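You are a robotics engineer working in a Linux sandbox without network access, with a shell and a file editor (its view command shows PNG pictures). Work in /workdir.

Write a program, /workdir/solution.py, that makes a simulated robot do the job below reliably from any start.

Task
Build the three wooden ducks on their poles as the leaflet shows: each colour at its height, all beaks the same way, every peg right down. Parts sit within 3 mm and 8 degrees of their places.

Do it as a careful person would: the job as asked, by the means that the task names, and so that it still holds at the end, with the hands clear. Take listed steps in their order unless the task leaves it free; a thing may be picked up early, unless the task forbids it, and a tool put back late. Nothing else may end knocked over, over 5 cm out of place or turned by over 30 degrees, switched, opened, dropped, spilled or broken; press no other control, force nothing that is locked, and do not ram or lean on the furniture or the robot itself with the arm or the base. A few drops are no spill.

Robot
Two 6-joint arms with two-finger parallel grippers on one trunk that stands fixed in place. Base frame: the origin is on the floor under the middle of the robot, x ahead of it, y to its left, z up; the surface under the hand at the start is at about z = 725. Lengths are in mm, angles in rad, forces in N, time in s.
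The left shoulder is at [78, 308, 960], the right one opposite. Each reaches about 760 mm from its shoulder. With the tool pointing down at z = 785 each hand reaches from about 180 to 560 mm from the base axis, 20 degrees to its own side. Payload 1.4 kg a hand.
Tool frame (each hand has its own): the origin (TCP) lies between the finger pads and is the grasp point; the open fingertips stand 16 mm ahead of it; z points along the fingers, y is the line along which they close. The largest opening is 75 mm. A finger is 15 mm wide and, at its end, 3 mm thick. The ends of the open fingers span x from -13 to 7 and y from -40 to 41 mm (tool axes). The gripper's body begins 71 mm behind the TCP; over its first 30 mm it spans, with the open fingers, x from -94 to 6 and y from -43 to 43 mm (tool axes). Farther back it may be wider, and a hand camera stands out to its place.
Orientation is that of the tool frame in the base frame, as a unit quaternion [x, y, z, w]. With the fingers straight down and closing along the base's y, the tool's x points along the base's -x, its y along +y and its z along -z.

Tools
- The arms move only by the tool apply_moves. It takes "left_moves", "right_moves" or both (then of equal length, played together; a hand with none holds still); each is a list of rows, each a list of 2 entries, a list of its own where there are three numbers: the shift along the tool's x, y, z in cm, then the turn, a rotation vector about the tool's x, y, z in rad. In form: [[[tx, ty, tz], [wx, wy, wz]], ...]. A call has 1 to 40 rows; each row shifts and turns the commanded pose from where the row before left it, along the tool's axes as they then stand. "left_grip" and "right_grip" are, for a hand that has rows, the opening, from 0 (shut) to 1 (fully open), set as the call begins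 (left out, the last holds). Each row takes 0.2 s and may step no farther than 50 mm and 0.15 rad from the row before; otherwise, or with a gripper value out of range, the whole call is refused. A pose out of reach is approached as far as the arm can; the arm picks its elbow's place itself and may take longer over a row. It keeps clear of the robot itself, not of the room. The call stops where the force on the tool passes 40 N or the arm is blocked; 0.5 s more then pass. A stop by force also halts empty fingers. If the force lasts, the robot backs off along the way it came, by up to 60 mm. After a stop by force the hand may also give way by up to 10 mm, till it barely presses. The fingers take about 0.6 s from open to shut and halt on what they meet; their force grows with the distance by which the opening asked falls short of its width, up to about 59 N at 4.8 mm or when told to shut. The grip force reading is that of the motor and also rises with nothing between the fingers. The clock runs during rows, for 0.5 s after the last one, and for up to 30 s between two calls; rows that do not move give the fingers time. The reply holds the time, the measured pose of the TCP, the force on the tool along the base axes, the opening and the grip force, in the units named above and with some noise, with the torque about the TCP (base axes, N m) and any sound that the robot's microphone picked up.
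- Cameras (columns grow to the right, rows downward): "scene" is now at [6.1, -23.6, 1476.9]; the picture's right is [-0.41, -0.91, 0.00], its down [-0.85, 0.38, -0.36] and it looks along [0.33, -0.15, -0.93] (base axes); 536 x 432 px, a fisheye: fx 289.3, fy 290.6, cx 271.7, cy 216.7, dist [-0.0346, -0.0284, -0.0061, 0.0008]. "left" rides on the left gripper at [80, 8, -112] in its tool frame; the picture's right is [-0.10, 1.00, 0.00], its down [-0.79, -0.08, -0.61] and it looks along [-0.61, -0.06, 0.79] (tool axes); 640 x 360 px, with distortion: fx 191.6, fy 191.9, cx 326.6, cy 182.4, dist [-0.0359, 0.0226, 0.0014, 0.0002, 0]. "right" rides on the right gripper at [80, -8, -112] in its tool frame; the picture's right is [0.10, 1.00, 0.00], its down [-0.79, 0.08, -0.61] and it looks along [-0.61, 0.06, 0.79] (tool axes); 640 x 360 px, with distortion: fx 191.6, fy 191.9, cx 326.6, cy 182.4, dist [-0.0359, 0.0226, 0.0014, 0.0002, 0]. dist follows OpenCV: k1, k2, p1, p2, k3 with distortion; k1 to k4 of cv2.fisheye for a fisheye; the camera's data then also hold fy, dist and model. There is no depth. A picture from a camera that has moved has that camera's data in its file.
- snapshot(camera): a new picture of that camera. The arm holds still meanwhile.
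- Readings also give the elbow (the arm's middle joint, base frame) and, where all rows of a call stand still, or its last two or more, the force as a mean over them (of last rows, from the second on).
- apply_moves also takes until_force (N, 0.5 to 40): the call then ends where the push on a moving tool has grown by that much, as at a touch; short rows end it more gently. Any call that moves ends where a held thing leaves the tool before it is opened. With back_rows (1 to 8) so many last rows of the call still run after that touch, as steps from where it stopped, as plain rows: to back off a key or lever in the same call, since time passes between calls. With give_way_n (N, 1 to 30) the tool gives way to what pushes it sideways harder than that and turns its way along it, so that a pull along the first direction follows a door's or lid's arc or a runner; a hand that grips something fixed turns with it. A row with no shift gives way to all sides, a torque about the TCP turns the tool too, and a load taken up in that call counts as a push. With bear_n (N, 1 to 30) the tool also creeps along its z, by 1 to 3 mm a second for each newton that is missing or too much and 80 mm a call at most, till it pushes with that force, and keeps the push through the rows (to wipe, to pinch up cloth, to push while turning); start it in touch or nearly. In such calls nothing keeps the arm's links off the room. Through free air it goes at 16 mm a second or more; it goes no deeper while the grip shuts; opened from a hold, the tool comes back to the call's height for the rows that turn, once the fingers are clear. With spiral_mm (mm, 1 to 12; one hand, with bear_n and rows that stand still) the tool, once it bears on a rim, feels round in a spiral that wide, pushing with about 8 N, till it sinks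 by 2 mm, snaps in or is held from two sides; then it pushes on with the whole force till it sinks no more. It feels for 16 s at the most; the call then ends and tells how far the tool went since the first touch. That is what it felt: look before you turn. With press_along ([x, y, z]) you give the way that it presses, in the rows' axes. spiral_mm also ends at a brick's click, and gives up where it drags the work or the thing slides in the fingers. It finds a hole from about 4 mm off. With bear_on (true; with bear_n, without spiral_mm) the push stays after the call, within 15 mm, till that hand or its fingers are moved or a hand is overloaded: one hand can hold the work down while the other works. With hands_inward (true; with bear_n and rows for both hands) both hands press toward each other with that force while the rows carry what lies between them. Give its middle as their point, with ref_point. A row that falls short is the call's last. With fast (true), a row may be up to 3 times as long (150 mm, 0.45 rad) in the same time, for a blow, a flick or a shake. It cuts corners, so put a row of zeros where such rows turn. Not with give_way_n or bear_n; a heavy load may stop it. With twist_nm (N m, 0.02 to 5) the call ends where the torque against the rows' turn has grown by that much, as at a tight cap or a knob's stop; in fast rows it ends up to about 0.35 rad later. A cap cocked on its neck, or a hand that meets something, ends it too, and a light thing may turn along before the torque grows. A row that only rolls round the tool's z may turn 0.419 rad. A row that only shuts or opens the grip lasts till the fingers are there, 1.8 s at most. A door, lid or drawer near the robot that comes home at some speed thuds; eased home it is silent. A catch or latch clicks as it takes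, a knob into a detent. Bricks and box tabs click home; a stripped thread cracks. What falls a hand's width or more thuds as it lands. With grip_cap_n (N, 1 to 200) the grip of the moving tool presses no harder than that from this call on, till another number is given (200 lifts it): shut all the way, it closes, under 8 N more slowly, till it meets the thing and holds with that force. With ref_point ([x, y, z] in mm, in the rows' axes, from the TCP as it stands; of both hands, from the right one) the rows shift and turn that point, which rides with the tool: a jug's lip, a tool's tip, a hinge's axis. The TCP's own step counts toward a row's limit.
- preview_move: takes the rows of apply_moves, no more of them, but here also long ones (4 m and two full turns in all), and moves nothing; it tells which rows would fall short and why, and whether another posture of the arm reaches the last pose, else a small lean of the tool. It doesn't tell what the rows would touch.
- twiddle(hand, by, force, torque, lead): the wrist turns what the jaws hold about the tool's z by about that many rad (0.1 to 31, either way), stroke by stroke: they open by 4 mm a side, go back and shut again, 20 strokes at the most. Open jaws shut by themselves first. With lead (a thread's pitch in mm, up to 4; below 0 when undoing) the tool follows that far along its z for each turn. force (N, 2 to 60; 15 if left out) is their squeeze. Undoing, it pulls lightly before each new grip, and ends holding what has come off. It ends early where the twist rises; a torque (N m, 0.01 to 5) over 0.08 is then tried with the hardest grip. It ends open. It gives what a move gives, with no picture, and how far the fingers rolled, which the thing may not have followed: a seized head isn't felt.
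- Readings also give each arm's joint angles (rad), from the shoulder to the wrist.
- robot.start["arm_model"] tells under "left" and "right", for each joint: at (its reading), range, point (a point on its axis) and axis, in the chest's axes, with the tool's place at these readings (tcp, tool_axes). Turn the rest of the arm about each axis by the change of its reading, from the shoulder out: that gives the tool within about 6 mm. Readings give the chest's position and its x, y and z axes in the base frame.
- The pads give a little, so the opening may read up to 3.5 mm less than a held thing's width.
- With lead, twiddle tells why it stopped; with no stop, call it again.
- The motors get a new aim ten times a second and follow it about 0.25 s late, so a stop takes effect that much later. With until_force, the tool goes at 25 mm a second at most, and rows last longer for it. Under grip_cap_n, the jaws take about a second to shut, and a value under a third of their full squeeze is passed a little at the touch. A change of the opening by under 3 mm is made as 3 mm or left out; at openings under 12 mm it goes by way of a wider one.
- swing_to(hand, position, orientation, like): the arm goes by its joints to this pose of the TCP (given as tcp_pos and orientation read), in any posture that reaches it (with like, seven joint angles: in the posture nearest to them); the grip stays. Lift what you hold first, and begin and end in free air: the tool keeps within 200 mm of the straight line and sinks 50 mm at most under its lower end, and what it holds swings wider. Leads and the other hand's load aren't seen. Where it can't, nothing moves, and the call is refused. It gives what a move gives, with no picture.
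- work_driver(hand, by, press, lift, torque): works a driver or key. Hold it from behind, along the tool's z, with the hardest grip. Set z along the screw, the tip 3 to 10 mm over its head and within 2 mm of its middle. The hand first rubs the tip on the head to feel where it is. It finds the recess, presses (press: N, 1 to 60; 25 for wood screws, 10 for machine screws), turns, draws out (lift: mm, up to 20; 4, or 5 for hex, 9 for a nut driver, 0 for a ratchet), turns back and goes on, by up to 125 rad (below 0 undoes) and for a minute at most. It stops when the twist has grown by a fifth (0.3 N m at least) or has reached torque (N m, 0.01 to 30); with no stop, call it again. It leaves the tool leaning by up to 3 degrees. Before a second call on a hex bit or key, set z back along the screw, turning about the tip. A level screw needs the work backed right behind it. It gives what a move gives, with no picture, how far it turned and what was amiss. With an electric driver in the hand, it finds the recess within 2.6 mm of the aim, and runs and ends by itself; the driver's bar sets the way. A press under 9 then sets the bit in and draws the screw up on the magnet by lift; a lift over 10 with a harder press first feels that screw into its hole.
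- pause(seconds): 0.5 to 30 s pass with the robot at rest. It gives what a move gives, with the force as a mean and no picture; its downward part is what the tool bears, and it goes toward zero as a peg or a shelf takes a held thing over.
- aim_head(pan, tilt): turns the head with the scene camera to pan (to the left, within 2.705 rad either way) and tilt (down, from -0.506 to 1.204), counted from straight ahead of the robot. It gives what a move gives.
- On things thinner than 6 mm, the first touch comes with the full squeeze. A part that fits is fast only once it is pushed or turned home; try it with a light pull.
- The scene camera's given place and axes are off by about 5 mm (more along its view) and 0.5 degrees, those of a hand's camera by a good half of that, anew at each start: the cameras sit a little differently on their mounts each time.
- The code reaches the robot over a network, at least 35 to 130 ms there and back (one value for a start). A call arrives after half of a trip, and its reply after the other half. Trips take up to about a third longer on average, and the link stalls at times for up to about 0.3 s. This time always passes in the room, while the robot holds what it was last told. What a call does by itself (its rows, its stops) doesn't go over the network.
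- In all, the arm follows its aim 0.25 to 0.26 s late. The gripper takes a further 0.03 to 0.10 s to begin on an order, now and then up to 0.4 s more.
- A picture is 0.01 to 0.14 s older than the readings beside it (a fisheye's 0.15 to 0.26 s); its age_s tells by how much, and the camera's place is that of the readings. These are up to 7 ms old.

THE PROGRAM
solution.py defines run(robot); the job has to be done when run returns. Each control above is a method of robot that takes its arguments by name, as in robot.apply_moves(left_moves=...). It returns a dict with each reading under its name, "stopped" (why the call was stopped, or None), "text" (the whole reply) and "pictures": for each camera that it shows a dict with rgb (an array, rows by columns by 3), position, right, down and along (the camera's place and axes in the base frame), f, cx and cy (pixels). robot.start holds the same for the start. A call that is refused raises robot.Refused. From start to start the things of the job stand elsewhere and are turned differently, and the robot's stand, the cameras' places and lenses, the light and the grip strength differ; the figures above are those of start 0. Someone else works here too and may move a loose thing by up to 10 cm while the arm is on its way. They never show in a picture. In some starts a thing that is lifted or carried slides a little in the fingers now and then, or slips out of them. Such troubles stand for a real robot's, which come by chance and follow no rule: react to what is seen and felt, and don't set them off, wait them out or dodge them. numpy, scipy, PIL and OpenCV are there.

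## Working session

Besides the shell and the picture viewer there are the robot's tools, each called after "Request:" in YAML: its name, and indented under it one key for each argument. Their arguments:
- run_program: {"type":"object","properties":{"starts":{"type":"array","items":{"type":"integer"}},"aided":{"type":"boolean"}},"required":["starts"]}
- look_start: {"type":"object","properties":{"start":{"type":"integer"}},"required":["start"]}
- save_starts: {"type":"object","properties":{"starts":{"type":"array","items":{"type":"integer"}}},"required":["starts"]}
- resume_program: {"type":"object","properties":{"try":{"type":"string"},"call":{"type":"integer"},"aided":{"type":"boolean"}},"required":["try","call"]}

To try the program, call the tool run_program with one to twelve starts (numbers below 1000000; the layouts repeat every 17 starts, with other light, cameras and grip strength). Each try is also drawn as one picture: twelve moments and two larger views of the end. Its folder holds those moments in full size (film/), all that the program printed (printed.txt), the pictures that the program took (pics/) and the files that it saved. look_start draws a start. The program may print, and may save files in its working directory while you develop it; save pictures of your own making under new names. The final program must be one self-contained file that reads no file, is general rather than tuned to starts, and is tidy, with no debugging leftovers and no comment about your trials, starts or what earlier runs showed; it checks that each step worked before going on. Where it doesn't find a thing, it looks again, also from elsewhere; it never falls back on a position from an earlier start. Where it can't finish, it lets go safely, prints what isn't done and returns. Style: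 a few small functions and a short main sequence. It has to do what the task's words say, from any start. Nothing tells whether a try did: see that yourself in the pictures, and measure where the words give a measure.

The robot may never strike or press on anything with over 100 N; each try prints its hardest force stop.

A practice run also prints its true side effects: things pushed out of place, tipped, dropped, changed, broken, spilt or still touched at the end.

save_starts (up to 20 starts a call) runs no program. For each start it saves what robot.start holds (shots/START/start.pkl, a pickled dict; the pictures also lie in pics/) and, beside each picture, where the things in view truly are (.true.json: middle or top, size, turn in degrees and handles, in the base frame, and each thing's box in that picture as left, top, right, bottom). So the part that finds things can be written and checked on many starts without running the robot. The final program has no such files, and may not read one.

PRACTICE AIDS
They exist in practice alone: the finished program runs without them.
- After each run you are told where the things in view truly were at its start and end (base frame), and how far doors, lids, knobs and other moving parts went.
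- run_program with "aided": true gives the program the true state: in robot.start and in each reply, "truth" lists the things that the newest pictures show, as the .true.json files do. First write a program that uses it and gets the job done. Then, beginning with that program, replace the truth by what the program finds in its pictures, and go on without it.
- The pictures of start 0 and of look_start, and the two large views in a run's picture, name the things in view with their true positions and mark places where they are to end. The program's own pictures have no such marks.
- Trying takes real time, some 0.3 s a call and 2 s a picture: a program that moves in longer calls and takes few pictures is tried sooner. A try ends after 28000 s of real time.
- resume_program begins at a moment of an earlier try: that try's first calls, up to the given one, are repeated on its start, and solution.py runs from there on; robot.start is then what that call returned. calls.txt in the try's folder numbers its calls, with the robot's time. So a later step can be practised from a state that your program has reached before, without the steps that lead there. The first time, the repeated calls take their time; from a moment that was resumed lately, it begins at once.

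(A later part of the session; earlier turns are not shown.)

```bash
cd /workdir; cat src/i_bench.py; cat src/e_arm.py
```

```text
# ---------------------------------------------------------------- the robot at its bench

DUCKS = (("red", "short pole", STAND_HOLES[2]), ("blue", "middle pole", STAND_HOLES[0]), ("yellow", "long pole", STAND_HOLES[1]))
GROUND = box(np.arange(-195, 126, 30), np.arange(-450, 451, 30), [10])
IN_GRIP = shift(0, 0, FINGERTIP - 6)
ROLLS = np.radians((np.arange(0, 90, 3) + 45) % 90 - 45)
ARM_MARGIN = 8.0
SEEN, MISSED, DOUBTED = 0.55, 0.25, 2
SEATED, PLACED = (1.8, 0.15), (3.2, 0.135)


def note(*words):
    pass


def strays(planned, pose, distance, angle):
    step = step_between(planned, pose)
    return np.linalg.norm(step[:3]) > distance or np.linalg.norm(step[3:]) > angle


class Part(Thing):
    """A part of the kit; it has a seat once it is set. While it is lost it has no pose, but a ghost in its last place."""

    def __init__(self, sort, tint):
        super().__init__(f"{tint} body" if sort == "body" else sort, KINDS[sort].shape)
        self.kind, self.tints = KINDS[sort], (tint, "orange" if sort == "head" else tint)
        self.seat, self.ghost, self.rolls, self.redone = None, None, 0, False

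    def depth_bias(self, camera):
        return 0.04 if self.parent and self.parent is camera.parent else 0.008


class Bench:
    """The robot's two arms and all that it knows about the things before it."""

    def __init__(self, robot):
        self.robot, self.belief, self.rng = robot, Belief(), np.random.default_rng(0)
        self.arms = [Arm(robot, self.belief, "left", 1), Arm(robot, self.belief, "right", -1)]
        self.felt, self.stand, self.views = Thing("felt", FELT), Thing("stand", STAND), []
        self.racks = [Thing("rack", RACK, shift(place), self.felt) for place in RACKS_ON_BOARD]
        self.bounds = [Thing("trunk and sides", ROOM, np.eye(4)),
                       Thing("leaflet and side benches", SURROUNDS, np.eye(4), self.felt)]
        self.clutter = Thing("clutter", CLUTTER, np.eye(4), self.felt)
        self.parts = ([Part(pole, "wood") for _, pole, _ in DUCKS[::-1]] + [Part("body", tint) for tint, _, _ in DUCKS]
                      + [Part("head", "white") for _ in DUCKS] + [Part("neck", "wood") for _ in DUCKS])

    def things(self):
        """What stands on the board or near it, as far as its place is known."""
        return [self.stand] + self.racks + [part for part in self.parts if part.pose is not None]

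    def lost(self):
        return [part for part in self.parts if part.pose is None]

    def ghosts(self):
        return [part.ghost for part in self.lost() if part.ghost]

    def falls(self):
        """Where the lost parts were last known to be."""
        return np.array([ghost.middle() for ghost in self.ghosts()]).reshape(-1, 3)

    def on(self, parent):
        """The parts that an arm holds, or that are set on a thing."""
        return [part for part in self.parts if part.parent is parent]

    def chain(self, thing):
        """A set part and the parts under it."""
        return [] if thing is self.stand else [thing] + self.chain(thing.parent)

    def place_of(self, thing):
        """The pose that the leaflet gives a set part."""
        return thing.where() if thing is self.stand else self.place_of(thing.parent) @ thing.seat

    def loose(self, name):
        return [part for part in self.parts if part.name == name and part.pose is not None and part.seat is None]

    def obstacles(self, *without, balls=None, wary=False, under=None, slack=0):
        """What a hand has to keep clear of; it may come near the top of a rod under the part that it sets."""
        things = [t for t in self.things() if t not in without and t.parent not in self.arms]
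        if under in self.parts and under.kind.round:
            things[things.index(under)] = Thing("rod", under.shape, shift(-28 * Z) @ under.where())
        return Obstacles(self.felt.where(), things + self.bounds + self.ghosts() + [self.clutter] * wary, balls, slack)

    def hands(self):
        return [thing for arm in self.arms for thing in arm.fingers + [arm.palm]]

    def other(self, arm):
        return self.arms[arm is self.arms[0]]

    def carried(self, arm, opening=0):
        """Balls, in the tool's frame, that cover a hand and what it holds."""
        return np.vstack([hand_balls(arm.side, max(arm.width, opening))] + [shape_balls(p.shape, p.pose) for p in self.on(arm)])

    def travel(self, arm, joints, opening=None):
        """Takes an arm to a posture by a clear way, and the other arm out of the way first."""
        self.park(self.other(arm))
        self.follow_route(arm, joints, opening)

    def park(self, arm):
        """Takes an arm out of the way, after the other one if that bars its way."""
        if abs(arm.joints - arm.parking).max() > 0.2:
            try:
                self.follow_route(arm, arm.parking)
            except NoWay:
                for mover in (self.other(arm), arm):
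                    self.follow_route(mover, mover.parking)

    def follow_route(self, arm, joints, opening=None):
        other = self.other(arm)
        middles, radii = robot_balls(other, other.joints, self.carried(other))
        obstacles = self.obstacles(balls=(middles, radii + ARM_MARGIN), wary=len(self.lost()) > 8)
        route = find_route(arm, joints, self.carried(arm, opening or 0), obstacles, self.rng)
        arm.play([q for q in route for _ in range(2)], opening)
        arm.sag, arm.sway = np.zeros(6), None
        self.allow_slip(arm)

    def reach(self, arm, pose, opening=None):
        self.travel(arm, arm.joints_for(pose)[0], opening)

    def allow_slip(self, arm, share=1.0):
        for part in self.on(arm):
            self.belief.loosen(part, share * np.array([0.4, 0.05, 0.4, 0.002, 0.02, 0.002]), inverse(part.pose) @ IN_GRIP)

    def fit(self, extra, coarse=False):
        """Fits what is known to the newest pictures; tells how well, and how much of each thing, they then show."""
        fixed, solids = [self.felt, self.stand] + self.racks, self.things() + self.hands()
        links = [self.belief.seen_from(view.camera, self.felt)[1][3:] for view in self.views]
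        if coarse or max(np.diag(link @ self.belief.cov @ link.T).max() for link in links) > 0.006 ** 2:
            self.belief.absorb(self.views, fixed, solids, by_felt=True)
        outlines = self.belief.absorb(self.views, [self.felt] + self.things() + list(extra), solids)
        return ({thing: agreement(seen) for thing, seen in outlines.items()},
                {thing: sum(outline.shown()[1].sum() for outline in seen) for thing, seen in outlines.items()})

    def second_guess(self, thing, before):
        """Goes back to an earlier state and allows for a greater error in a thing that fits badly."""
        if thing is self.felt:
            self.belief.restore(before)
            for view in self.views:
                self.belief.loosen(view.camera.parent, np.r_[[0.008] * 6, [0] * 6, [3] * 3, [0.004] * 3])
        elif thing is self.stand or thing.seat is not None:
            self.belief.restore(before)
            self.belief.loosen(thing, [4, 4, 0, 0, 0, 0.03] if thing is self.stand else [0.5, 0.5, 3, 0.06, 0.06, 0.05])
        else:
            held = thing.parent in self.arms
            pivot = thing.parent.where() @ IN_GRIP @ turn(X, np.pi / 2) if held else shift(thing.middle())
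            rolling = thing.kind.round and abs(pivot[:3, 2] @ thing.where()[:3, 2]) > 0.9
            angles = np.zeros(1) if rolling else degrees(-50, 51, 2)
            pose = best_nearby(self.views, thing.shape, thing.where() @ thing.kind.flips[:1 if held else 2], pivot, angles)
            moved = thing.pose @ inverse(thing.where()) @ pose
            self.belief.restore(before)
            thing.pose = moved
            self.belief.loosen(thing, [1, 1, 0.5, 0.02, 0.02, 0.03], inverse(pose) @ pivot)

    def unroll(self, part, views):
        """Turns a rod about its axis till its square pegs fit these pictures and the last ones."""
        blockers = [(t.shape, t.where(), t.blur) for t in self.things() if t is not part]
        part.rolls = 0.75 * part.rolls + np.sum([[peg_fit(view, part.shape, pose, view.hands + blockers) for view in views]
                                                 for pose in part.where() @ turn(Z, ROLLS)], 1)
        best = part.rolls.argmax()
        if abs(ROLLS[best]) > 0.1 and part.rolls[best] > 1.1 * part.rolls[0] + 0.05:
            note("      roll", part.name, "%.0f" % np.degrees(ROLLS[best]), "%.2f -> %.2f" % (part.rolls[0], part.rolls[best]))
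            self.belief.spin(part, turn(Z, ROLLS[best]))
            self.belief.loosen(part, [0.2, 0.2, 0, 0, 0, 0.04])
            part.rolls = np.roll(part.rolls, -best)

    def look(self, arms, *watched, extra=(), least=0.4):
        """Takes a picture with each of these arms, learns from them and tells how well they show each thing.
        A watched thing that fits badly is sought nearby, where it has to show at least so well."""
        self.views = [arm.photograph() for arm in arms]
        self.belief.loosen(self.stand, [0.1, 0.1, 0, 0, 0, 0.0007])
        before = self.belief.copy()
        scores, amounts = self.fit(extra)
        for thing in (self.felt, self.stand, *watched):
            if scores[thing] < 0.68:
                kept = self.belief.copy()
                self.second_guess(thing, before)
                start, (again, more) = self.belief.copy(), self.fit(extra, thing in (self.felt, self.stand))
                note("      again", thing.name, "%.2f -> %.2f" % (scores[thing], again[thing]), "%d -> %d" % (amounts[thing], more[thing]))
                if (again[thing] > max(scores[thing] + 0.1, least) and more[thing] > 1.15 * amounts[thing]
                        and np.nansum([again[t] - scores[t] for t in scores]) > 0):
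                    before, scores, amounts = start, again, more
                else:
                    self.belief.restore(kept)
        for view in self.views:
            view.pose, view.hands = view.camera.where(), [(t.shape, t.where(), t.blur) for t in self.hands()]
        for part in self.parts:
            if part in watched and part.kind.round and part.seat is None and scores[part] > 0.4:
                self.unroll(part, self.views)
        for thing in self.things():
            near = min(np.linalg.norm(thing.middle() - view.pose[:3, 3]) for view in self.views) < 350
            thing.misses = 0 if scores[thing] > SEEN else thing.misses + (near and scores[thing] < MISSED)
        for part in self.parts:
            if part.seat is not None and scores[part] > SEEN:
                for base in self.chain(part):
                    base.misses = 0
        return scores

    def survey(self, points, *watched):
        """Looks down on points of the room, from a new side each time; gives the pictures."""
        views, seen, count = [], np.zeros(len(points)), 2 + len(points) // 30
        left = round(count * np.mean(points[:, 1] > 0))
        for arm in self.arms[:1] * left + self.arms[1:] * (count - left):
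            needs = np.exp(-seen) * (1 + 3 * ramp(arm.side * points[:, 1], -50, 50))
            postures = overlooks(arm, points, needs, [v.pose[:3, 3] for v in views], self.obstacles(wary=True), self.rng)
            for joints in itertools.islice(postures, 4):
                with contextlib.suppress(NoWay):
                    self.travel(arm, joints, None if self.on(arm) else 75)
                    self.look([arm], *watched, extra=[] if self.on(arm) else arm.fingers)
                    views += self.views
                    blockers = [(t.shape, t.where(), 0) for t in self.things() if t not in watched]
                    seen += clarity(views[-1].pose, points) * views[-1].clear(points, blockers)
                    break
        return views

    def find_stand(self):
        """Finds the stand with the head's camera, and the felt too if it is not known yet."""
        for pan, tilt in ((0, 1.1), (0.25, 1.0), (-0.25, 1.0), (0, 0.85)):
            self.robot.aim_head(pan=pan, tilt=tilt)
            self.robot.pause(seconds=0.5)
            view, belief = View(self.robot.snapshot(camera="scene")["pictures"]["scene"]), Belief()
            view.camera, felt = Thing("camera", None, view.pose), Thing("felt", FELT, find_block(view, FELT_Z, FELT))
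            stand = Thing("stand", STAND, None if felt.pose is None else find_block(view, FELT_Z + 15, STAND, felt.pose))
            if stand.pose is not None:
                belief.reset(felt, [8, 8, 0, 0, 0, 0.03])
                belief.reset(stand, [8, 8, 0, 0, 0, 0.05])
                belief.absorb([view], [felt, stand], [stand], by_felt=True)
                if self.felt.pose is None:
                    self.felt.pose = felt.pose
                    self.belief.reset(self.felt, [1, 1, 0, 0, 0, 0.003])
                self.stand.pose, self.stand.misses = self.felt.pose @ inverse(felt.pose) @ stand.pose, 0
                self.belief.reset(self.stand, [4, 4, 0, 0, 0, 0.02])
                return
        raise Mishap("the board with the stand was not found")

    def seek(self, views, least):
        """Seeks the lost parts in pictures; gives the spots where one may lie that shows less clearly than least."""
        places, found, spots = resting_places(self.felt.where(), [self.stand] + self.racks, self.falls()), [], []
        for name, alike in itertools.groupby(self.lost(), lambda part: part.name):
            alike = list(alike)
            finder = Finder(views, self.felt.where(), self.things(), alike[0])
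            holes = [rack.where() @ shift(0, y, RACK_HEIGHT) for rack in self.racks for y in RACK_HOLES if "pole" in name]
            holes += [base.where() @ seat for wanted, base, seat in self.open_seats() if wanted == name and self.ghosts()]
            fits = [finder.refine(pose) for pose in holes]
            if sum(score > 0.72 for score, _ in fits) < len(alike):
                fits += [finder.refine(pose) for pose in itertools.islice(finder.guesses(places), 9 * len(alike) + 3)]
            fits += [finder.refine(finder.flipped(pose)) for score, pose in fits if score > 0.5 and not finder.kind.round]
            found += [(score, pose, alike, finder) for score, pose in fits if score > 0.3]
        for score, pose, alike, finder in sorted(found, key=lambda row: -row[0]):
            if alike and finder.fits_in(pose, self.things()):
                if score > least:
                    part = alike.pop()
                    part.pose, part.misses, part.rolls = pose, DOUBTED * (score < SEEN), 0
                    self.belief.reset(part, [1, 1, 0.7, 0.02, 0.02, 0.04], shift(part.shape.centre))
                    if part.kind.round:
                        self.unroll(part, finder.sights(part.middle()[None])[0])
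                    note("  found", part.name, "%.2f" % score, part.middle(), "%.2f" % part.pose[2, 2])
                else:
                    spots.append(apply(pose, alike[0].shape.centre))
        return np.array(spots[:3 * len(self.lost())]).reshape(-1, 3)

    def lose(self, part):
        """Forgets where a part is, and all that is set on it."""
        for above in self.on(part):
            self.lose(above)
        note("  LOST", part.name)
        drop = (FELT_Z - part.middle()[2]) * (part.parent in self.arms)
        part.ghost = Thing("ghost", part.shape, shift(0, 0, drop) @ part.where())
        part.pose = part.parent = part.seat = None

    def check(self, things):
        """Looks at things again, and gives up those that are not where they should be."""
        for thing in things:
            thing.misses = DOUBTED
        for thing in things:
            for _ in range(2):
                if thing.misses >= DOUBTED and thing.pose is not None:
                    self.survey(thing.middle()[None], thing)
                if thing is self.stand and thing.misses >= DOUBTED:
                    for arm in self.arms:
                        self.park(arm)
                    self.find_stand()
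                    self.survey(thing.middle()[None])
                    break
                if thing.misses > DOUBTED + 1:
                    break
            if thing.misses >= DOUBTED and thing.pose is not None and thing is not self.stand:
                self.lose(thing)

    def settle(self, thing):
        """Left alone, the parts stand upright on their shoulders; only their turn in the holes stays."""
        for part in self.chain(thing):
            part.pose = part.seat @ turn(Z, np.clip(heading(inverse(part.seat) @ part.pose), -0.07, 0.07))
            self.belief.reset(part, [0.2, 0.2, 0.2, 0.003, 0.003, 0.02])

    def count_in(self):
        """Counts as set each loose part that is seen right down in its seat."""
        for name, base, seat in self.open_seats():
            for part in self.loose(name):
                for twin in part.kind.twins:
                    if not (part.parent in self.arms or strays(base.where() @ seat, part.where() @ twin, *SEATED)
                            or strays(self.place_of(base) @ seat, part.where() @ twin, *PLACED)):
                        self.belief.hang(part, base)
                        part.pose, part.seat = part.pose @ twin, seat
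                        self.settle(part)
                        return self.count_in()

    def unseat(self, part):
        self.belief.hang(part, self.felt)
        part.seat, part.misses = None, DOUBTED

    def find_parts(self):
        """Makes sure of the things in doubt and seeks the lost parts: near where they were, then all over the bench."""
        ground, views, points = apply(self.felt.where(), GROUND), [], None
        for least in (0.58, 0.45, 0.58, 0.45, 0.42):
            self.check([t for t in self.things() if t.misses >= DOUBTED and t not in self.racks and t.parent not in self.arms])
            self.count_in()
            if self.lost():
                if points is None:
                    points = np.vstack([ground[(cdist(ground[:, :2], self.falls()[:, :2]) < 130).any(1)], self.falls()])
                views += self.survey(points if len(points) else ground)
                spots = self.seek(views, least)
                points = spots if least > 0.5 else ground

    def open_seats(self):
        """The seats that are free, in the leaflet's order: the name of the part, its base and the seat on that."""
        seats = []
        for tint, pole, y in DUCKS:
            base, seat = self.stand, shift(0, y, STAND_HEIGHT) @ turn(Z, np.pi / 2)
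            for level, name in enumerate((pole, f"{tint} body", "neck", "head")):
                if not (above := [part for part in self.on(base) if part.name == name]):
                    seats.append((level, name, base, seat))
                    break
                base, seat = above[0], above[0].kind.socket
        return [row[1:] for row in sorted(seats, key=lambda row: row[0])]

# ---------------------------------------------------------------- the arms

JOINT_PLAY = np.array([2.5, 2, 2, 3, 3, 3]) / 1000
JOINT_DRAG = np.array([4.5, 12.5, 8, 5, 9, 8]) / 1000
JOINT_STIFFNESS = np.array([80, 80, 80, 10, 10, 10]) * 1000


class Mishap(Exception):
    """A step did not go as it should."""


class NoWay(Mishap):
    """No way was found, and nothing has moved."""


class Arm:
    """An arm with its gripper and camera.

    errors: joint zeros, passing joint errors and the shoulder's step; halted: whether its last move broke off;
    tried: the tool poses that it has made for since a part was last set."""

    def __init__(self, robot, belief, name, side):
        self.robot, self.belief, self.name, self.side = robot, belief, name, side
        self.errors, self.slot, self.joints = np.zeros(18), None, None
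        self.sag, self.sway, self.hold, self.halted, self.tried = np.zeros(6), None, 0, False, []
        self.fingers = [Thing("finger", FINGERS[s], parent=self, blur=1) for s in (-1, 1)]
        self.palm = Thing("palm", PALM, np.eye(4), self, blur=1)
        belief.reset(self, np.r_[[0.04] * 6, JOINT_PLAY, [8] * 3, [0.015] * 3])
        self.read(robot.start)
        self.aim = self.joints
        self.parking = solve_joints(side, shift(220, 480 * side, 1000) @ leaning(0.5 * side, 0))[0]
        self.camera = Thing("camera", None, inverse(self.pose) @ View(robot.start["pictures"][name]).pose, self)
        belief.reset(self.camera, [2.2, 2.2, 4, 0.005, 0.005, 0.005])

    def read(self, reply):
        self.pose = shift(reply[self.name + "_tcp_pos"])
        self.pose[:3, :3] = Rotation.from_quat(reply[self.name + "_orientation"]).as_matrix()
        self.width, self.posture = reply[self.name + "_width"], list(reply[self.name + "_joint angles"])
        for finger, side in zip(self.fingers, (-1, 1)):
            finger.pose = shift(0, side * self.width / 2, 0)
        before, self.joints = self.joints, solve_joints(self.side, self.pose)[0]
        if before is not None:
            keep = 0.97 * np.exp(-2 * np.linalg.norm(self.joints - before))
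            self.errors[6:12] *= keep
            for j in range(6):
                self.belief.fade(self.slot.start + 6 + j, keep, JOINT_PLAY[j])

    def correct(self, change):
        self.errors = self.errors + change

    def mounting(self):
        return shift(shoulder(self.side)) @ step_pose(self.errors[12:]) @ shift(-shoulder(self.side))

    def true_joints(self):
        return self.joints + self.errors[:6] + self.errors[6:12]

    def where(self):
        """The tool's true pose."""
        return self.mounting() @ tool_pose(self.side, self.true_joints())

    def locate(self, size):
        by_joint = adjoint(self.mounting()) @ joint_jacobian(self.side, self.true_joints())
        follows = np.zeros((6, size))
        follows[:, self.slot] = np.c_[by_joint, by_joint, adjoint(shift(shoulder(self.side)))]
        return self.where(), follows

    def joints_for(self, pose):
        """The joint readings at which the tool truly has a pose, and the room left to the nearest limit."""
        q, room = solve_joints(self.side, inverse(self.mounting()) @ pose)
        q = q - self.errors[:6] - self.errors[6:12]
        return q, np.minimum(room, np.minimum(q - JOINT_LOW, JOINT_HIGH - q).min(-1))

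    def swing(self, joints):
        """Goes through free air to joint angles and so makes the robot's aim known."""
        pose, self.aim, self.halted = tool_pose(self.side, joints), self.joints, False
        with contextlib.suppress(self.robot.Refused):
            self.read(self.robot.swing_to(hand=self.name, position=pose[:3, 3].tolist(), like=self.posture,
                                          orientation=Rotation.from_matrix(pose[:3, :3]).as_quat().tolist()))
            self.aim = joints

    def play(self, path, opening=None, **options):
        """Sends the aim through joint angles, in as many rows as that takes."""
        aims = [self.aim]
        for joints in path:
            joints = np.clip(joints, JOINT_LOW + 0.005, JOINT_HIGH - 0.005)
            for count in itertools.count(1):
                leg = np.linspace(aims[-1], joints, count + 1)
                poses = tool_pose(self.side, leg)
                steps = np.array([step_between(a, b) for a, b in zip(poses, poses[1:])]).reshape(-1, 2, 3)
                if (np.linalg.norm(steps, axis=2) < (30, 0.13)).all():
                    break
            aims += list(leg[1:])
        poses = tool_pose(self.side, aims)
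        rows = [(step_between(a, b).reshape(2, 3) * [[0.1], [1]]).tolist() for a, b in zip(poses, poses[1:])]
        if opening is not None:
            options[self.name + "_grip"] = float(np.clip(opening / 75, 0, 1))
        self.halted = True
        for first in range(0, len(rows), 40):
            reply = self.robot.apply_moves(**{self.name + "_moves": rows[first:first + 40]}, **options)
            self.read(reply)
            if reply["stopped"] or "out of reach" in reply["text"] or abs(self.joints - aims[first:][:41][-1]).max() > 0.15:
                raise Mishap(f"the {self.name} arm did not get there: {reply['stopped'] or 'it fell short'}")
        self.aim, self.halted = aims[-1], False

    def glide(self, pose, pace=6.0):
        """Goes straight to a true pose, pace mm a row, to within a few mm."""
        start = self.where()
        step = step_between(start, pose)
        count = int(np.ceil(max(np.linalg.norm(step[:3]), 150 * np.linalg.norm(step[3:]), 1) / pace))
        path = self.joints_for(np.array([start @ step_pose(step * k / count) for k in range(count + 1)]))[0]
        lead = self.sag + JOINT_DRAG * np.clip((path[-1] - path[0]) / 0.004, -1, 1)
        self.play(list(path[1:] + lead) + [path[-1] + lead])

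    def run_up(self, pose, back):
        """The change of the joints that shifts the tool from a pose by a vector."""
        return np.subtract(*self.joints_for(np.array([shift(back) @ pose, pose]))[0])

    def stroke(self, pose, run_up, learn=1.0, sway=0.02):
        """Comes to a true pose with a run-up, alike each time, so that friction and weight always hold back
        the same angles; the aim is led by what they held back before."""
        goal = self.joints_for(pose)[0]
        if self.sway is None:
            self.sway = np.where(run_up > 0, 1, -1)
        end = goal + self.sag - self.sway * JOINT_DRAG
        self.play([end + run_up] * 2 + [end + 1.6 * run_up + sway * self.sway] * 2 + [end + run_up] * 2
                  + [end + run_up * share for share in (0.8, 0.6, 0.4, 0.25, 0.1, 0, 0)])
        self.sag = np.clip(self.sag + learn * (goal - self.joints), -0.04, 0.04)

    def give(self, point):
        """The lead of the soft joints by which a point of the hand presses straight down with 1 N, and how far
        that lead moves the point in free air."""
        jacobian = joint_jacobian(self.side, self.true_joints())
        at_point = jacobian[:3] + np.cross(jacobian[3:].T, point).T
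        lead = -at_point[2] / JOINT_STIFFNESS
        return lead, at_point @ lead

    def lean_on(self, lead):
        """Slowly adds a lead to the aim; the joints that needn't turn stay stuck where they are."""
        self.play(self.aim + np.minimum(np.arange(1, 7) / 5, 1)[:, None] * lead)

    def stir(self, pose, lead, radius, turns=1, twist=0.0, point=0 * X):
        """Aims at a true pose with a lead, circles round it and twists to and fro about a point, which frees what friction holds."""
        share = np.linspace(0, 1, 8 * turns + 4)[1:, None]
        angle = (2 * turns + 0.75) * np.pi * share
        circles = radius * ramp(share, -0.1, 0.25) * ramp(share, 1, 0.85) * (np.cos(angle) * X + np.sin(angle) * Y)
        path = self.joints_for(shift(circles + point) @ turn(Z, twist * np.sin(2 * np.pi * share[:, 0])) @ shift(-point) @ pose)[0]
        drag = JOINT_DRAG * np.clip(np.gradient(path, axis=0) / 0.002, -1, 1) * (share < 1)
        rest = ramp(share, 0.5, 0) * (self.aim - path[-1] - self.sag - lead)
        self.play(path + self.sag + lead + drag + rest)

    def grip(self, opening, **options):
        self.play([self.aim] * 3, opening, **options)

    def photograph(self):
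        return View(self.robot.snapshot(camera=self.name)["pictures"][self.name], self.camera)
```

```bash
cd /workdir; cat src/c_view.py src/h_find.py src/d_map.py
```

```text
# ---------------------------------------------------------------- pictures

def ramp(value, low, high):
    return np.clip((value - low) / (high - low), 0, 1)


class View:
    """A picture with its lens; pose is where the camera is believed to stand, and hands what of the robot it shows.

    green: where it has the felt's colour; dimness: by how much the lack of light weakens its edges."""

    def __init__(self, picture, camera=None, hands=()):
        self.camera, self.hands = camera, list(hands)
        self.image = cv2.GaussianBlur(np.asarray(picture["rgb"], np.float32), (0, 0), 0.6)
        self.pose = shift(picture["position"])
        self.pose[:3, :3] = Rotation.from_matrix(np.array([picture[k] for k in ("right", "down", "along")]).T).as_matrix()
        self.focal, self.middle = np.array([picture["f"], picture["fy"]]), np.array([picture["cx"], picture["cy"]])
        self.dist, self.fisheye = np.array(picture["dist"], float), picture["model"] == "fisheye"
        red, green, blue = np.moveaxis(cv2.GaussianBlur(self.image, (0, 0), 0.6), -1, 0)
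        self.dimness = np.maximum(140 / (cv2.blur(self.image.mean(2), (5, 5)) + 20), 1)
        self.green = np.clip(np.minimum(green - red, 1.5 * (green - blue)) / (green + red + 15), -0.12, 0.06)

    def edge_maps(self):
        """For each of eight directions, how much more edge runs that way near a pixel than all round it."""
        down, right = np.gradient(self.image, axis=(0, 1))
        normals = [(-np.sin(a), np.cos(a)) for a in np.arange(8) * np.pi / 8]
        slopes = np.array([np.linalg.norm(right * np.float32(x) + down * np.float32(y), axis=2) for x, y in normals])
        steepest, maps = slopes.max(0), []
        for slope, (x, y) in zip(slopes, normals):
            beside = [cv2.warpAffine(slope, np.array([[1, 0, k * x], [0, 1, k * y]]), slope.shape[::-1]) for k in (-1, 1)]
            ridge = np.sqrt(ramp(slope * self.dimness, 1.5, 14)) * (slope >= np.maximum(*beside)) * (slope > 0.94 * steepest)
            near = cv2.GaussianBlur(cv2.dilate(ridge.astype(np.float32), np.ones((3, 3))), (0, 0), 0.7)
            maps.append(near - 0.7 * cv2.blur(near, (21, 21)))
        return np.array(maps, np.float32)

    def project(self, points, pose=np.eye(4)):
        """The pixels of points that are given in a pose's frame; those behind the camera fall outside."""
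        p, k = apply(inverse(self.pose) @ pose, points), self.dist
        x, y = (p[..., i] / np.maximum(p[..., 2], 1e-3) for i in (0, 1))
        r2 = x * x + y * y + 1e-12
        if self.fisheye:
            t = np.arctan(np.sqrt(r2))
            gain = t * (1 + t ** 2 * (k[0] + t ** 2 * (k[1] + t ** 2 * (k[2] + t ** 2 * k[3])))) / np.sqrt(r2)
            return np.stack([x * gain, y * gain], -1) * self.focal + self.middle
        r2 = np.minimum(r2, 20)
        gain = 1 + r2 * (k[0] + r2 * (k[1] + r2 * k[4])) + 2 * k[2] * y + 2 * k[3] * x
        return np.stack([x * gain + k[3] * r2, y * gain + k[2] * r2], -1) * self.focal + self.middle

    def shows(self, pixels, border=3):
        return ((pixels > border) & (pixels < np.array(self.image.shape[1::-1]) - 1 - border)).all(-1)

    @staticmethod
    def sample(image, pixels):
        flat = np.clip(pixels, -10, 1000).astype(np.float32).reshape(-1, 2)
        grid = np.pad(flat, ((0, 1024 - len(flat) % 1024), (0, 0))).reshape(-1, 1024, 2)
        values = cv2.remap(image, grid, None, cv2.INTER_LINEAR, borderMode=cv2.BORDER_REPLICATE)
        return values.reshape(grid.size // 2, -1)[:len(flat)].reshape(pixels.shape[:-1] + image.shape[2:])

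    def clear(self, points, blockers):
        """Which points of the room lie in the picture and behind none of the (shape, pose, margin) blockers."""
        clear = self.shows(self.project(points))
        for shape, pose, margin in blockers:
            if clear.any():
                into = inverse(pose)
                clear[clear] = ~shape.hides(apply(into, points[clear]), apply(into, self.pose[:3, 3]), margin)
        return clear

    def find_edges(self, pixels, normals, reach):
        """How far along each normal the likeliest edge lies, and how distinct it is (0 to 1)."""
        steps = np.arange(-np.ceil(2 * reach.max()) - 2, np.ceil(2 * reach.max()) + 2.1) / 2
        line = pixels[:, None] + steps[:, None] * normals[:, None]
        beside = 0.8 * normals[:, None, ::-1] * (-1, 1)
        profile = sum(self.sample(self.image, line + k * beside) for k in (-1, 0, 1)) / 3
        slope, steps = np.linalg.norm(profile[:, 2:] - profile[:, :-2], axis=2), steps[2:-2]
        before, here, after = slope[:, :-2], slope[:, 1:-1], slope[:, 2:]
        near = (abs(steps) <= reach[:, None] + 0.25) * np.exp(-(steps / reach[:, None]) ** 2)
        merit = ((here >= after) & (here > before)) * np.sqrt(here) * near
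        best = np.arange(len(pixels)), merit.argmax(1)
        a, b, c = before[best], here[best], after[best]
        offset = steps[best[1]] + np.clip((a - c) / np.minimum(a - 2 * b + c, -1e-6), -1, 1) / 4
        return offset, (merit[best] > 0) * ramp(b * self.sample(self.dimness, pixels), 2.5, 12.5)

    def find_felt_edges(self, pixels, normals, reach, inward):
        """The same for edges that have the felt on one side; inward is 1 where it lies against the normal."""
        steps = np.arange(-np.ceil(reach.max()) - 3, np.ceil(reach.max()) + 3.1)
        green = self.sample(self.green, pixels[:, None] + inward * steps[:, None] * normals[:, None])
        fall = ramp(np.minimum(green[:, :-6], green[:, 1:-5]), -0.015, 0.015) * (green[:, 2:-4] - green[:, 4:-2])
        best = (fall * np.exp(-0.5 * (steps[3:-3] / reach[:, None]) ** 2)).argmax(1)
        return inward * steps[3:-3][best], ramp(fall[np.arange(len(best)), best], 0.02, 0.06)


class Outline:
    """The edges of a shape that a view should show, matched with those that it does show."""

    def __init__(self, view, shape, pose, blockers, pegs_only=False):
        self.view, self.shape, self.eye = view, shape, apply(inverse(pose), view.pose[:3, 3])
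        index, point, rim = shape.edges_seen(self.eye)
        clear = view.clear(apply(pose, shape.point[index]), blockers)
        if pegs_only:
            clear &= abs(point[:, 2] - shape.centre[2]) > np.ptp(shape.pieces[0][:, 2]) / 2 + 0.3
        self.index, self.point, self.rim = index[clear], point[clear], rim[clear]

    def match(self, pose, doubt, by_felt=False):
        """Seeks each edge as far off as the doubt (the covariance of the pose's step) lets it lie."""
        shape, index = self.shape, self.index
        along = shape.along[index]
        probes = [0 * X, X, Y, Z, along, shape.n1[index] + shape.n2[index]]
        pixels, *moves = self.view.project(np.array([self.point + 0.01 * p for p in probes]), pose)
        *by_axis, tangent, outward = [(m - pixels) * 100 for m in moves]
        normals = unit(tangent[:, ::-1] * (-1, 1))
        normals *= np.where((normals * outward).sum(1) < 0, -1, 1)[:, None]
        self.normals, pull = normals, np.array([(m * normals).sum(1) for m in by_axis]).T
        self.rows = np.c_[pull, np.cross(self.point, pull)]
        self.reach = np.clip(1.3 + 2.5 * np.sqrt(abs((self.rows @ doubt) * self.rows).sum(1)), 0, 30)
        self.length = np.minimum(np.linalg.norm(tangent, axis=1) / 1.5, 1)
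        if by_felt:
            self.offset, found = self.view.find_felt_edges(pixels, normals, self.reach + 2, 1 if shape is FELT else -1)
            self.found = found * self.rim
        else:
            self.offset, self.found = self.view.find_edges(pixels, normals, self.reach)

    def shown(self):
        """The weight of each edge point, the outline's the most, and as much of it as the picture shows in its place."""
        weight = self.length * np.where(self.rim, 1, 0.3)
        return weight, weight * self.found * ramp(abs(self.offset), 1.1, 0.6)

    def score(self):
        """The share of the edges that the picture shows in their places; each direction counts alike."""
        weight, shown = self.shown()
        share = shown.sum() / (weight.sum() + 2)
        have, whole = (np.linalg.det((self.normals.T * w) @ self.normals + 2 * k * np.eye(2)) for w, k in ((shown, share), (weight, 1)))
        return np.sqrt(abs(have) / whole)

    def equations(self, step, depth_bias):
        """Six equations of unit noise for the pose's step, with outliers and the picture's biases left out."""
        noise = 0.35 + 0.25 * (self.reach - 1.3)
        miss = self.offset - self.rows @ step
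        weight = self.found * self.length / (1 + (miss / (1.2 * noise)) ** 2) ** 2 / noise ** 2
        table = np.c_[self.rows, self.offset, self.rows, self.rim, self.rows[:, :3] @ (self.eye - self.shape.centre)]
        normal = table.T @ (table * weight[:, None])
        bias = np.r_[[0.12] * 3, [0.12 / self.shape.radius + 0.0005] * 3, 0.25, depth_bias + 1e-4]
        normal = normal[:7, :7] - normal[:7, 7:] @ np.linalg.solve(normal[7:, 7:] + np.diag(bias ** -2), normal[7:, :7])
        root = np.linalg.cholesky(normal[:6, :6] + 1e-5 * np.eye(6))
        return root.T, np.linalg.solve(root, normal[:6, 6])

# ---------------------------------------------------------------- finding things in pictures

def find_block(view, level, shape, within=None):
    """The pose of the felt, as the green block in a picture, or of a block that covers the felt's green."""
    grid = np.stack(np.broadcast_arrays(np.arange(150, 900, 4.0), np.arange(-750, 750, 4.0)[:, None], level), -1)
    pixels = view.project(grid)
    green = view.sample(view.green, pixels)
    mask = (ramp(green - np.percentile(green, 90), -0.05, -0.015) - 0.5) * view.shows(pixels)
    if within is not None:
        mask = -mask * (abs(apply(inverse(within), grid)[..., :2]) < FELT.high[:2] - 10).all(-1)
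    half = 4.0 * np.arange(-(shape.radius // 4) - 1, shape.radius // 4 + 2)
    window, best = np.stack(np.broadcast_arrays(half, half[:, None], 0), -1), (-np.inf, None)
    for yaw in degrees(-45, 46, 3):
        inside = (shape.high[:2] - abs(apply(turn(Z, -yaw), window)[..., :2])).min(-1)
        kernel = ramp(inside, -6, 10)
        match = cv2.filter2D(mask, -1, kernel / kernel.sum(), borderType=cv2.BORDER_CONSTANT)
        if match.max() > best[0]:
            best = match.max(), shift(*grid.reshape(-1, 3)[match.argmax(), :2], FELT_Z) @ turn(Z, yaw)
    return best[1] if best[0] > -0.05 else None


TINTS = (("felt", 0, 0), ("white", 0.2, 0.09), ("wood", 0.2, -0.17), ("wood", 0.35, -0.15), ("wood", 0.48, -0.3),
         ("orange or shaded wood", 0.64, -0.58), ("yellow", 0.4, -0.72), ("red", 0.95, 0), ("blue", -0.12, 0.5))
CELL = box(np.arange(-8.75, 10, 2.5), np.arange(-8.75, 10, 2.5), [0])


def tint_maps(view, felt, tints):
    """Where a picture has each of these tints, judged by red and blue over green as against the felt's."""
    pixels = view.project(box(range(-130, 131, 10), range(-390, 391, 10), [0]), felt)
    colours = view.sample(view.image, pixels[view.shows(pixels) & (view.sample(view.green, pixels) > 0)])
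    logs = np.log(view.image + 3) - np.log((np.median(colours, 0) if len(colours) else (92, 107, 86)) + np.array(3))
    nearest = cdist((logs[..., ::2] - logs[..., 1:2]).reshape(-1, 2), [row[1:] for row in TINTS]).argmin(1)
    return [np.array([tint in row[0] for row in TINTS], np.float32)[nearest].reshape(logs.shape[:2]) for tint in tints]


def sweep(view, shape, poses, shifts, count=32):
    """How well a picture shows a shape's outline at each of the poses, moved by each of the small shifts."""
    eyes = apply(inverse(poses), view.pose[None, :3, 3])[:, 0]
    front1, front2 = (eyes @ n.T > (shape.point * n).sum(1) for n in (shape.n1, shape.n2))
    lengths = np.sqrt(abs((shape.along ** 2).sum(1) - (unit(eyes - shape.centre) @ shape.along.T) ** 2))
    lengthwise = abs(unit(shape.along)[:, (shape.high - shape.low).argmax()]) > 0.9
    shares = np.cumsum(lengths * (front1 != front2) * np.where(lengthwise, 0.5, 1), 1)
    index = np.array([np.searchsorted(row, (np.arange(count) + 0.5) / count * row[-1]) for row in shares])
    points = apply(poses, shape.point[index])
    pixels = view.project(points)
    tangent = view.project(apply(poses, shape.point[index] + shape.along[index])) - pixels
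    way = np.round(np.arctan2(tangent[..., 1], tangent[..., 0]) * 8 / np.pi).astype(np.int32) % 8
    slopes = np.stack([pixels] + [view.project(points + axis) - pixels for axis in (X, Y, Z)], -1).clip(-1e4, 1e4).astype(np.float32)
    moved = slopes.reshape(-1, 4) @ np.c_[np.ones(len(shifts)), shifts].T.astype(np.float32) + 0.5
    columns, rows = np.moveaxis(moved.astype(np.int32).reshape(len(poses), count, 2, -1), 2, 0)
    _, height, width = view.edge_maps.shape
    return view.edge_maps.take((way[..., None] * height + rows.clip(0, height - 1)) * width + columns.clip(0, width - 1)).mean(1)


def patches(plane, xs, ys):
    """Frames of small patches that cover a rectangle in a plane."""
    return plane @ shift(box(np.arange(*xs, 20), np.arange(*ys, 20), [0]))


def slopes_round(shape, pose, angles):
    """Patches that slope down from the edges of a block's top."""
    places = []
    for side, angle in itertools.product(range(4), angles):
        out, along = shape.high[:2] if side % 2 == 0 else shape.high[1::-1]
        edge = pose @ turn(Z, side * np.pi / 2) @ shift(out, 0, shape.high[2])
        places.append(patches(edge @ turn(Y, angle), (-10, 31), (-along, along + 10)))
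    return np.vstack(places)


def resting_places(felt, blocks, falls):
    """Patches on which a part may lie: the felt, the table and the board's edge; near a fall also the blocks."""
    table = patches(shift(0, 0, TABLE_Z - FELT_Z), (-230, 190), (-490, 491))
    places = [patches(felt, (-140, 141), (-400, 401)), felt @ table[(abs(table[:, :2, 3]) > BOARD.high[:2] - 10).any(1)],
              slopes_round(BOARD, felt, (0.2, 0.4))]
    for block in blocks:
        x, y, z = block.shape.high
        more = np.vstack([patches(block.where() @ shift(z * Z), (8 - x, x), (8 - y, y)),
                          slopes_round(block.shape, block.where(), (0.25, 0.45, 0.65, 0.9))])
        places.append(more[(cdist(more[:, :2, 3], falls[:, :2]) < 110).any(1)])
    return np.vstack(places)


def best_nearby(views, shape, poses, pivot, angles):
    """The pose that the pictures show best among these, each turned about a pivot's z and shifted across it."""
    steps = np.arange(-12, 12.1, 1.5)
    shifts, turns = box(steps, steps, [0]) @ pivot[:3, :3].T, np.tile(abs(angles), len(poses))
    poses = np.vstack([pivot @ turn(Z, angles) @ inverse(pivot) @ pose for pose in poses])
    scores = sum(sweep(view, shape, poses, shifts, 64) for view in views)
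    scores -= 0.03 * turns[:, None] + 0.002 * np.linalg.norm(shifts, axis=1)
    best = np.unravel_index(scores.argmax(), scores.shape)
    return shift(shifts[best[1]]) @ poses[best[0]]


def peg_fit(view, shape, pose, blockers):
    """How well a picture shows the edges of a rod's square pegs."""
    outline = Outline(view, shape, pose, blockers, pegs_only=True)
    if len(outline.index) < 3:
        return 0
    outline.match(pose, np.zeros((6, 6)))
    return outline.length @ (outline.found * np.exp(-2 * outline.offset ** 2)) / (outline.length.sum() + 10)


def distance_from(things, points):
    return np.min([t.shape.distance(apply(inverse(t.where()), points)) for t in things], 0)


class Finder:
    """Seeks a part in pictures that were taken from known places, past the things that are known."""

    def __init__(self, views, felt, things, part):
        self.views, self.things, self.kind = views, things + [Thing("board", BOARD, felt)], part.kind
        self.tints = {view: tint_maps(view, felt, part.tints) for view in views}
        self.core, self.tip = ((piece + piece.mean(0)) / 2 for piece in (part.shape.pieces[0], part.shape.pieces[-1]))

    def sights(self, points):
        """For each point, up to five views that show it well, with their weights."""
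        blockers = [(t.shape, t.where(), 3) for t in self.things]
        weights = np.array([view.clear(points, blockers + view.hands) * view.shows(view.project(points), 15)
                            * ramp(np.linalg.norm(points - view.pose[:3, 3], axis=1), 520, 200) for view in self.views])
        return [{self.views[k]: column[k] for k in np.argsort(-column)[:5] if column[k] > 0} for column in weights.T]

    def tinted(self, sights, points, which=0):
        """The share of the views in which points have the part's main tint, or that of its tip."""
        return np.average([v.sample(self.tints[v][which], v.project(points)) for v in sights], 0, list(sights.values()))

    def best_on(self, poses, shifts, sights):
        """The score of the best of these poses with one of these shifts, and that pose."""
        scores, weight = 0, 0.3
        for (view, share), least in zip(sights.items(), (0.05, 0.14, 0.17, 0.17, 0.17)):
            scores, weight = scores + share * sweep(view, self.kind.shape, poses, shifts), weight + share
            if scores.max() / weight < least:
                return 0, None
        scores *= ramp(self.tinted(sights, apply(poses, self.tip.mean(0)[None]) + shifts, 1), -0.5, 0.5) / weight
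        best = np.unravel_index(scores.argmax(), scores.shape)
        return scores.max(), shift(shifts[best[1]]) @ poses[best[0]]

    def guesses(self, places):
        """Rough poses, best first, in which the part may lie on these patches; no more than three at a spot."""
        kind, found, middles = self.kind, [], []
        for lying in kind.lies:
            poses = kind.lowered(lying @ shift(-kind.shape.centre), 0)
            spots = apply(places, apply(poses[0], kind.shape.centre)[None])[:, 0]
            for place, spot, sights, taken in zip(places, spots, self.sights(spots), distance_from(self.things, spots) < -8):
                shifts = CELL @ place[:3, :3].T
                if len(sights) > 1 and not taken and (tinted := self.tinted(sights, spot + shifts) > 0.5).any():
                    found.append(self.best_on(place @ poses, shifts[tinted], sights))
        for score, pose in sorted(found, key=lambda row: -row[0]):
            if score and sum(np.linalg.norm(apply(pose, kind.shape.centre) - m) < 25 for m in middles) < 3:
                middles.append(apply(pose, kind.shape.centre))
                yield pose

    def flipped(self, pose):
        """The rough pose in which the part would look much the same if it lay the other way up."""
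        middle = apply(pose, self.kind.shape.centre)
        return best_nearby(self.sights(middle[None])[0], self.kind.shape, pose @ self.kind.flips[-1:], shift(middle), degrees(-30, 31, 3))

    def refine(self, pose):
        """Fits a rough pose to the pictures; gives how well they then show the part, and the pose."""
        shape, belief = self.kind.shape, Belief()
        sights, thing = self.sights(apply(pose, shape.centre[None]))[0], Thing("guess", shape, pose)
        if len(sights) < 2:
            return 0, pose
        belief.reset(thing, [1.5, 1.5, 1.5, 0.07, 0.07, 0.07], shift(shape.centre))
        views = [copy.copy(view) for view in sights]
        for view in views:
            view.camera = Thing("camera", None, view.pose)
            belief.reset(view.camera, [0.3, 0.3, 0.3, 0.002, 0.002, 0.002])
        edges = np.nan_to_num(agreement(belief.absorb(views, [thing], self.things)[thing]))
        core, tip = (self.tinted(sights, apply(thing.pose, p), k).mean() for k, p in enumerate((self.core, self.tip)))
        return edges * ramp(core, 0.3, 0.7) * ramp(tip, -0.3, 0.3), thing.pose

    def fits_in(self, pose, things):
        """Whether the part has room at a pose."""
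        points = np.vstack([self.core, self.tip, np.linspace(self.core.min(0), self.core.max(0), 9)])
        solid = (abs(points[:, :2]).max(1) > PEG_WIDTH / 2 + 1) | (points[:, 2] > self.kind.peg + 1)
        return distance_from(self.things + things, apply(pose, points[solid])).min() > 0.5

# ---------------------------------------------------------------- what is known about the room

class Thing:
    """A rigid thing whose pose is given in the frame of its parent: the room, an arm or another thing.

    blur: how far beyond its shape it may hide other things; misses: how often in a row it was not seen in its place."""

    def __init__(self, name, shape, pose=None, parent=None, blur=-0.05):
        self.name, self.shape, self.pose, self.parent, self.blur = name, shape, pose, parent, blur
        self.slot, self.misses = None, 0

    def correct(self, step):
        self.pose = self.pose @ step_pose(step)

    def locate(self, size):
        """Its pose in the room, and how that follows from the filter's state."""
        pose, follows = self.parent.locate(size) if self.parent else (np.eye(4), np.zeros((6, size)))
        pose = pose @ self.pose
        if self.slot:
            follows[:, self.slot] += adjoint(pose)
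        return pose, follows

    def depth_bias(self, camera):
        """The share by which its size in a picture may mislead about its distance."""
        return 0.0

    def where(self):
        return self.parent.where() @ self.pose if self.parent else self.pose

    def middle(self):
        return apply(self.where(), self.shape.centre)


class Belief:
    """A Kalman filter over the poses of the things and the errors of the arms and their cameras."""

    def __init__(self):
        self.cov, self.members = np.zeros((0, 0)), []

    def reset(self, member, spread, frame=np.eye(4)):
        """Enters a member, or forgets what ties it to the others."""
        if member.slot is None:
            member.slot = slice(len(self.cov), len(self.cov) + len(spread))
            self.cov = block_diag(self.cov, np.eye(len(spread)))
            self.members.append(member)
        self.cov[member.slot], self.cov[:, member.slot] = 0, 0
        self.loosen(member, spread, frame)

    def loosen(self, member, spread, frame=np.eye(4)):
        """Adds doubt; that of a thing may be given in another frame, by its pose in the thing's own."""
        root = np.diag(spread) if len(spread) > 6 else adjoint(frame) * spread
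        self.cov[member.slot, member.slot] += root @ root.T

    def fade(self, index, keep, spread):
        """Lets passing errors lose their memory."""
        self.cov[index] *= keep
        self.cov[:, index] *= keep
        self.cov[index, index] += (1 - keep ** 2) * spread ** 2

    def correct(self, change):
        for member in self.members:
            if member.pose is not None:
                member.correct(change[member.slot])

    def seen_from(self, camera, thing):
        """A thing's pose, and how its step as seen from a camera follows from the state."""
        pose, follows = thing.locate(len(self.cov))
        return pose, adjoint(inverse(pose)) @ (follows - camera.locate(len(self.cov))[1])

    def hang(self, thing, parent):
        """Gives a thing another parent, keeping what is known."""
        pose, link = self.seen_from(parent, thing)
        thing.pose, thing.parent = inverse(parent.where()) @ pose, parent
        self.cov[thing.slot] = link @ self.cov
        self.cov[:, thing.slot] = self.cov @ link.T

    def spin(self, thing, twin):
        """Gives a rod's frame a turn that leaves its shaft in its place."""
        thing.pose, link = thing.pose @ twin, adjoint(inverse(twin))
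        self.cov[thing.slot] = link @ self.cov[thing.slot]
        self.cov[:, thing.slot] = self.cov[:, thing.slot] @ link.T

    def copy(self):
        """The state as it is now, for restore."""
        return self.cov.copy(), [dict(vars(member)) for member in self.members]

    def restore(self, state):
        self.cov = state[0].copy()
        for member, values in zip(self.members, state[1]):
            vars(member).update(values)

    def absorb(self, views, things, solids, by_felt=False):
        """Fits the state to the edges in pictures, which the solids may hide; gives the things' outlines."""
        total, outlines, refused = np.zeros(len(self.cov)), {}, set()
        for stage, share in enumerate((1, 0.4, 0.15, 0.05, 0.01, 0, 0, 0)):
            for view in views:
                view.pose = view.camera.where()
            if stage in (0, 2, 5):
                blockers = {t: (t.shape, t.where(), t.blur) for t in solids}
                outlines = {(v, t): Outline(v, t.shape, t.where(), v.hands + [blockers[s] for s in solids if s is not t])
                            for v in views for t in things}
            links = {(v, t): self.seen_from(v.camera, t) for (v, t), o in outlines.items() if len(o.index) > 8}
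            for key, (pose, link) in links.items():
                outlines[key].match(pose, share * link @ self.cov @ link.T, by_felt)
                if stage >= 5 and not by_felt and outlines[key].score() < 0.4:
                    refused.add(key)
            used = [(outlines[v, t], link, t.depth_bias(v.camera)) for (v, t), (_, link) in links.items() if (v, t) not in refused]
            change = np.zeros(len(total))
            for _ in range(3):
                parts = [(*outline.equations(link @ change, bias), link) for outline, link, bias in used]
                rows = np.vstack([a @ link for a, _, link in parts] + [0 * total])
                gain = np.linalg.solve(rows @ self.cov @ rows.T + np.eye(len(rows)), rows @ self.cov).T
                change = gain @ (np.concatenate([b for _, b, _ in parts] + [[0]]) + rows @ total) - total
            self.correct(change)
            total += change
        for view in views:
            view.pose = view.camera.where()
        self.cov -= (0.97 if by_felt else 1) * gain @ rows @ self.cov
        self.cov = (self.cov + self.cov.T) / 2
        return {thing: [outlines[v, t] for v, t in links if t is thing] for thing in things}


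def agreement(outlines):
    """How well pictures show a thing's edges in their places (0 to 1); nan where they show too little of it."""
    weights = [np.sqrt(o.length.sum()) * (o.length.sum() > 15) for o in outlines]
    return np.average([o.score() for o in outlines], weights=weights) if any(weights) else np.nan
```

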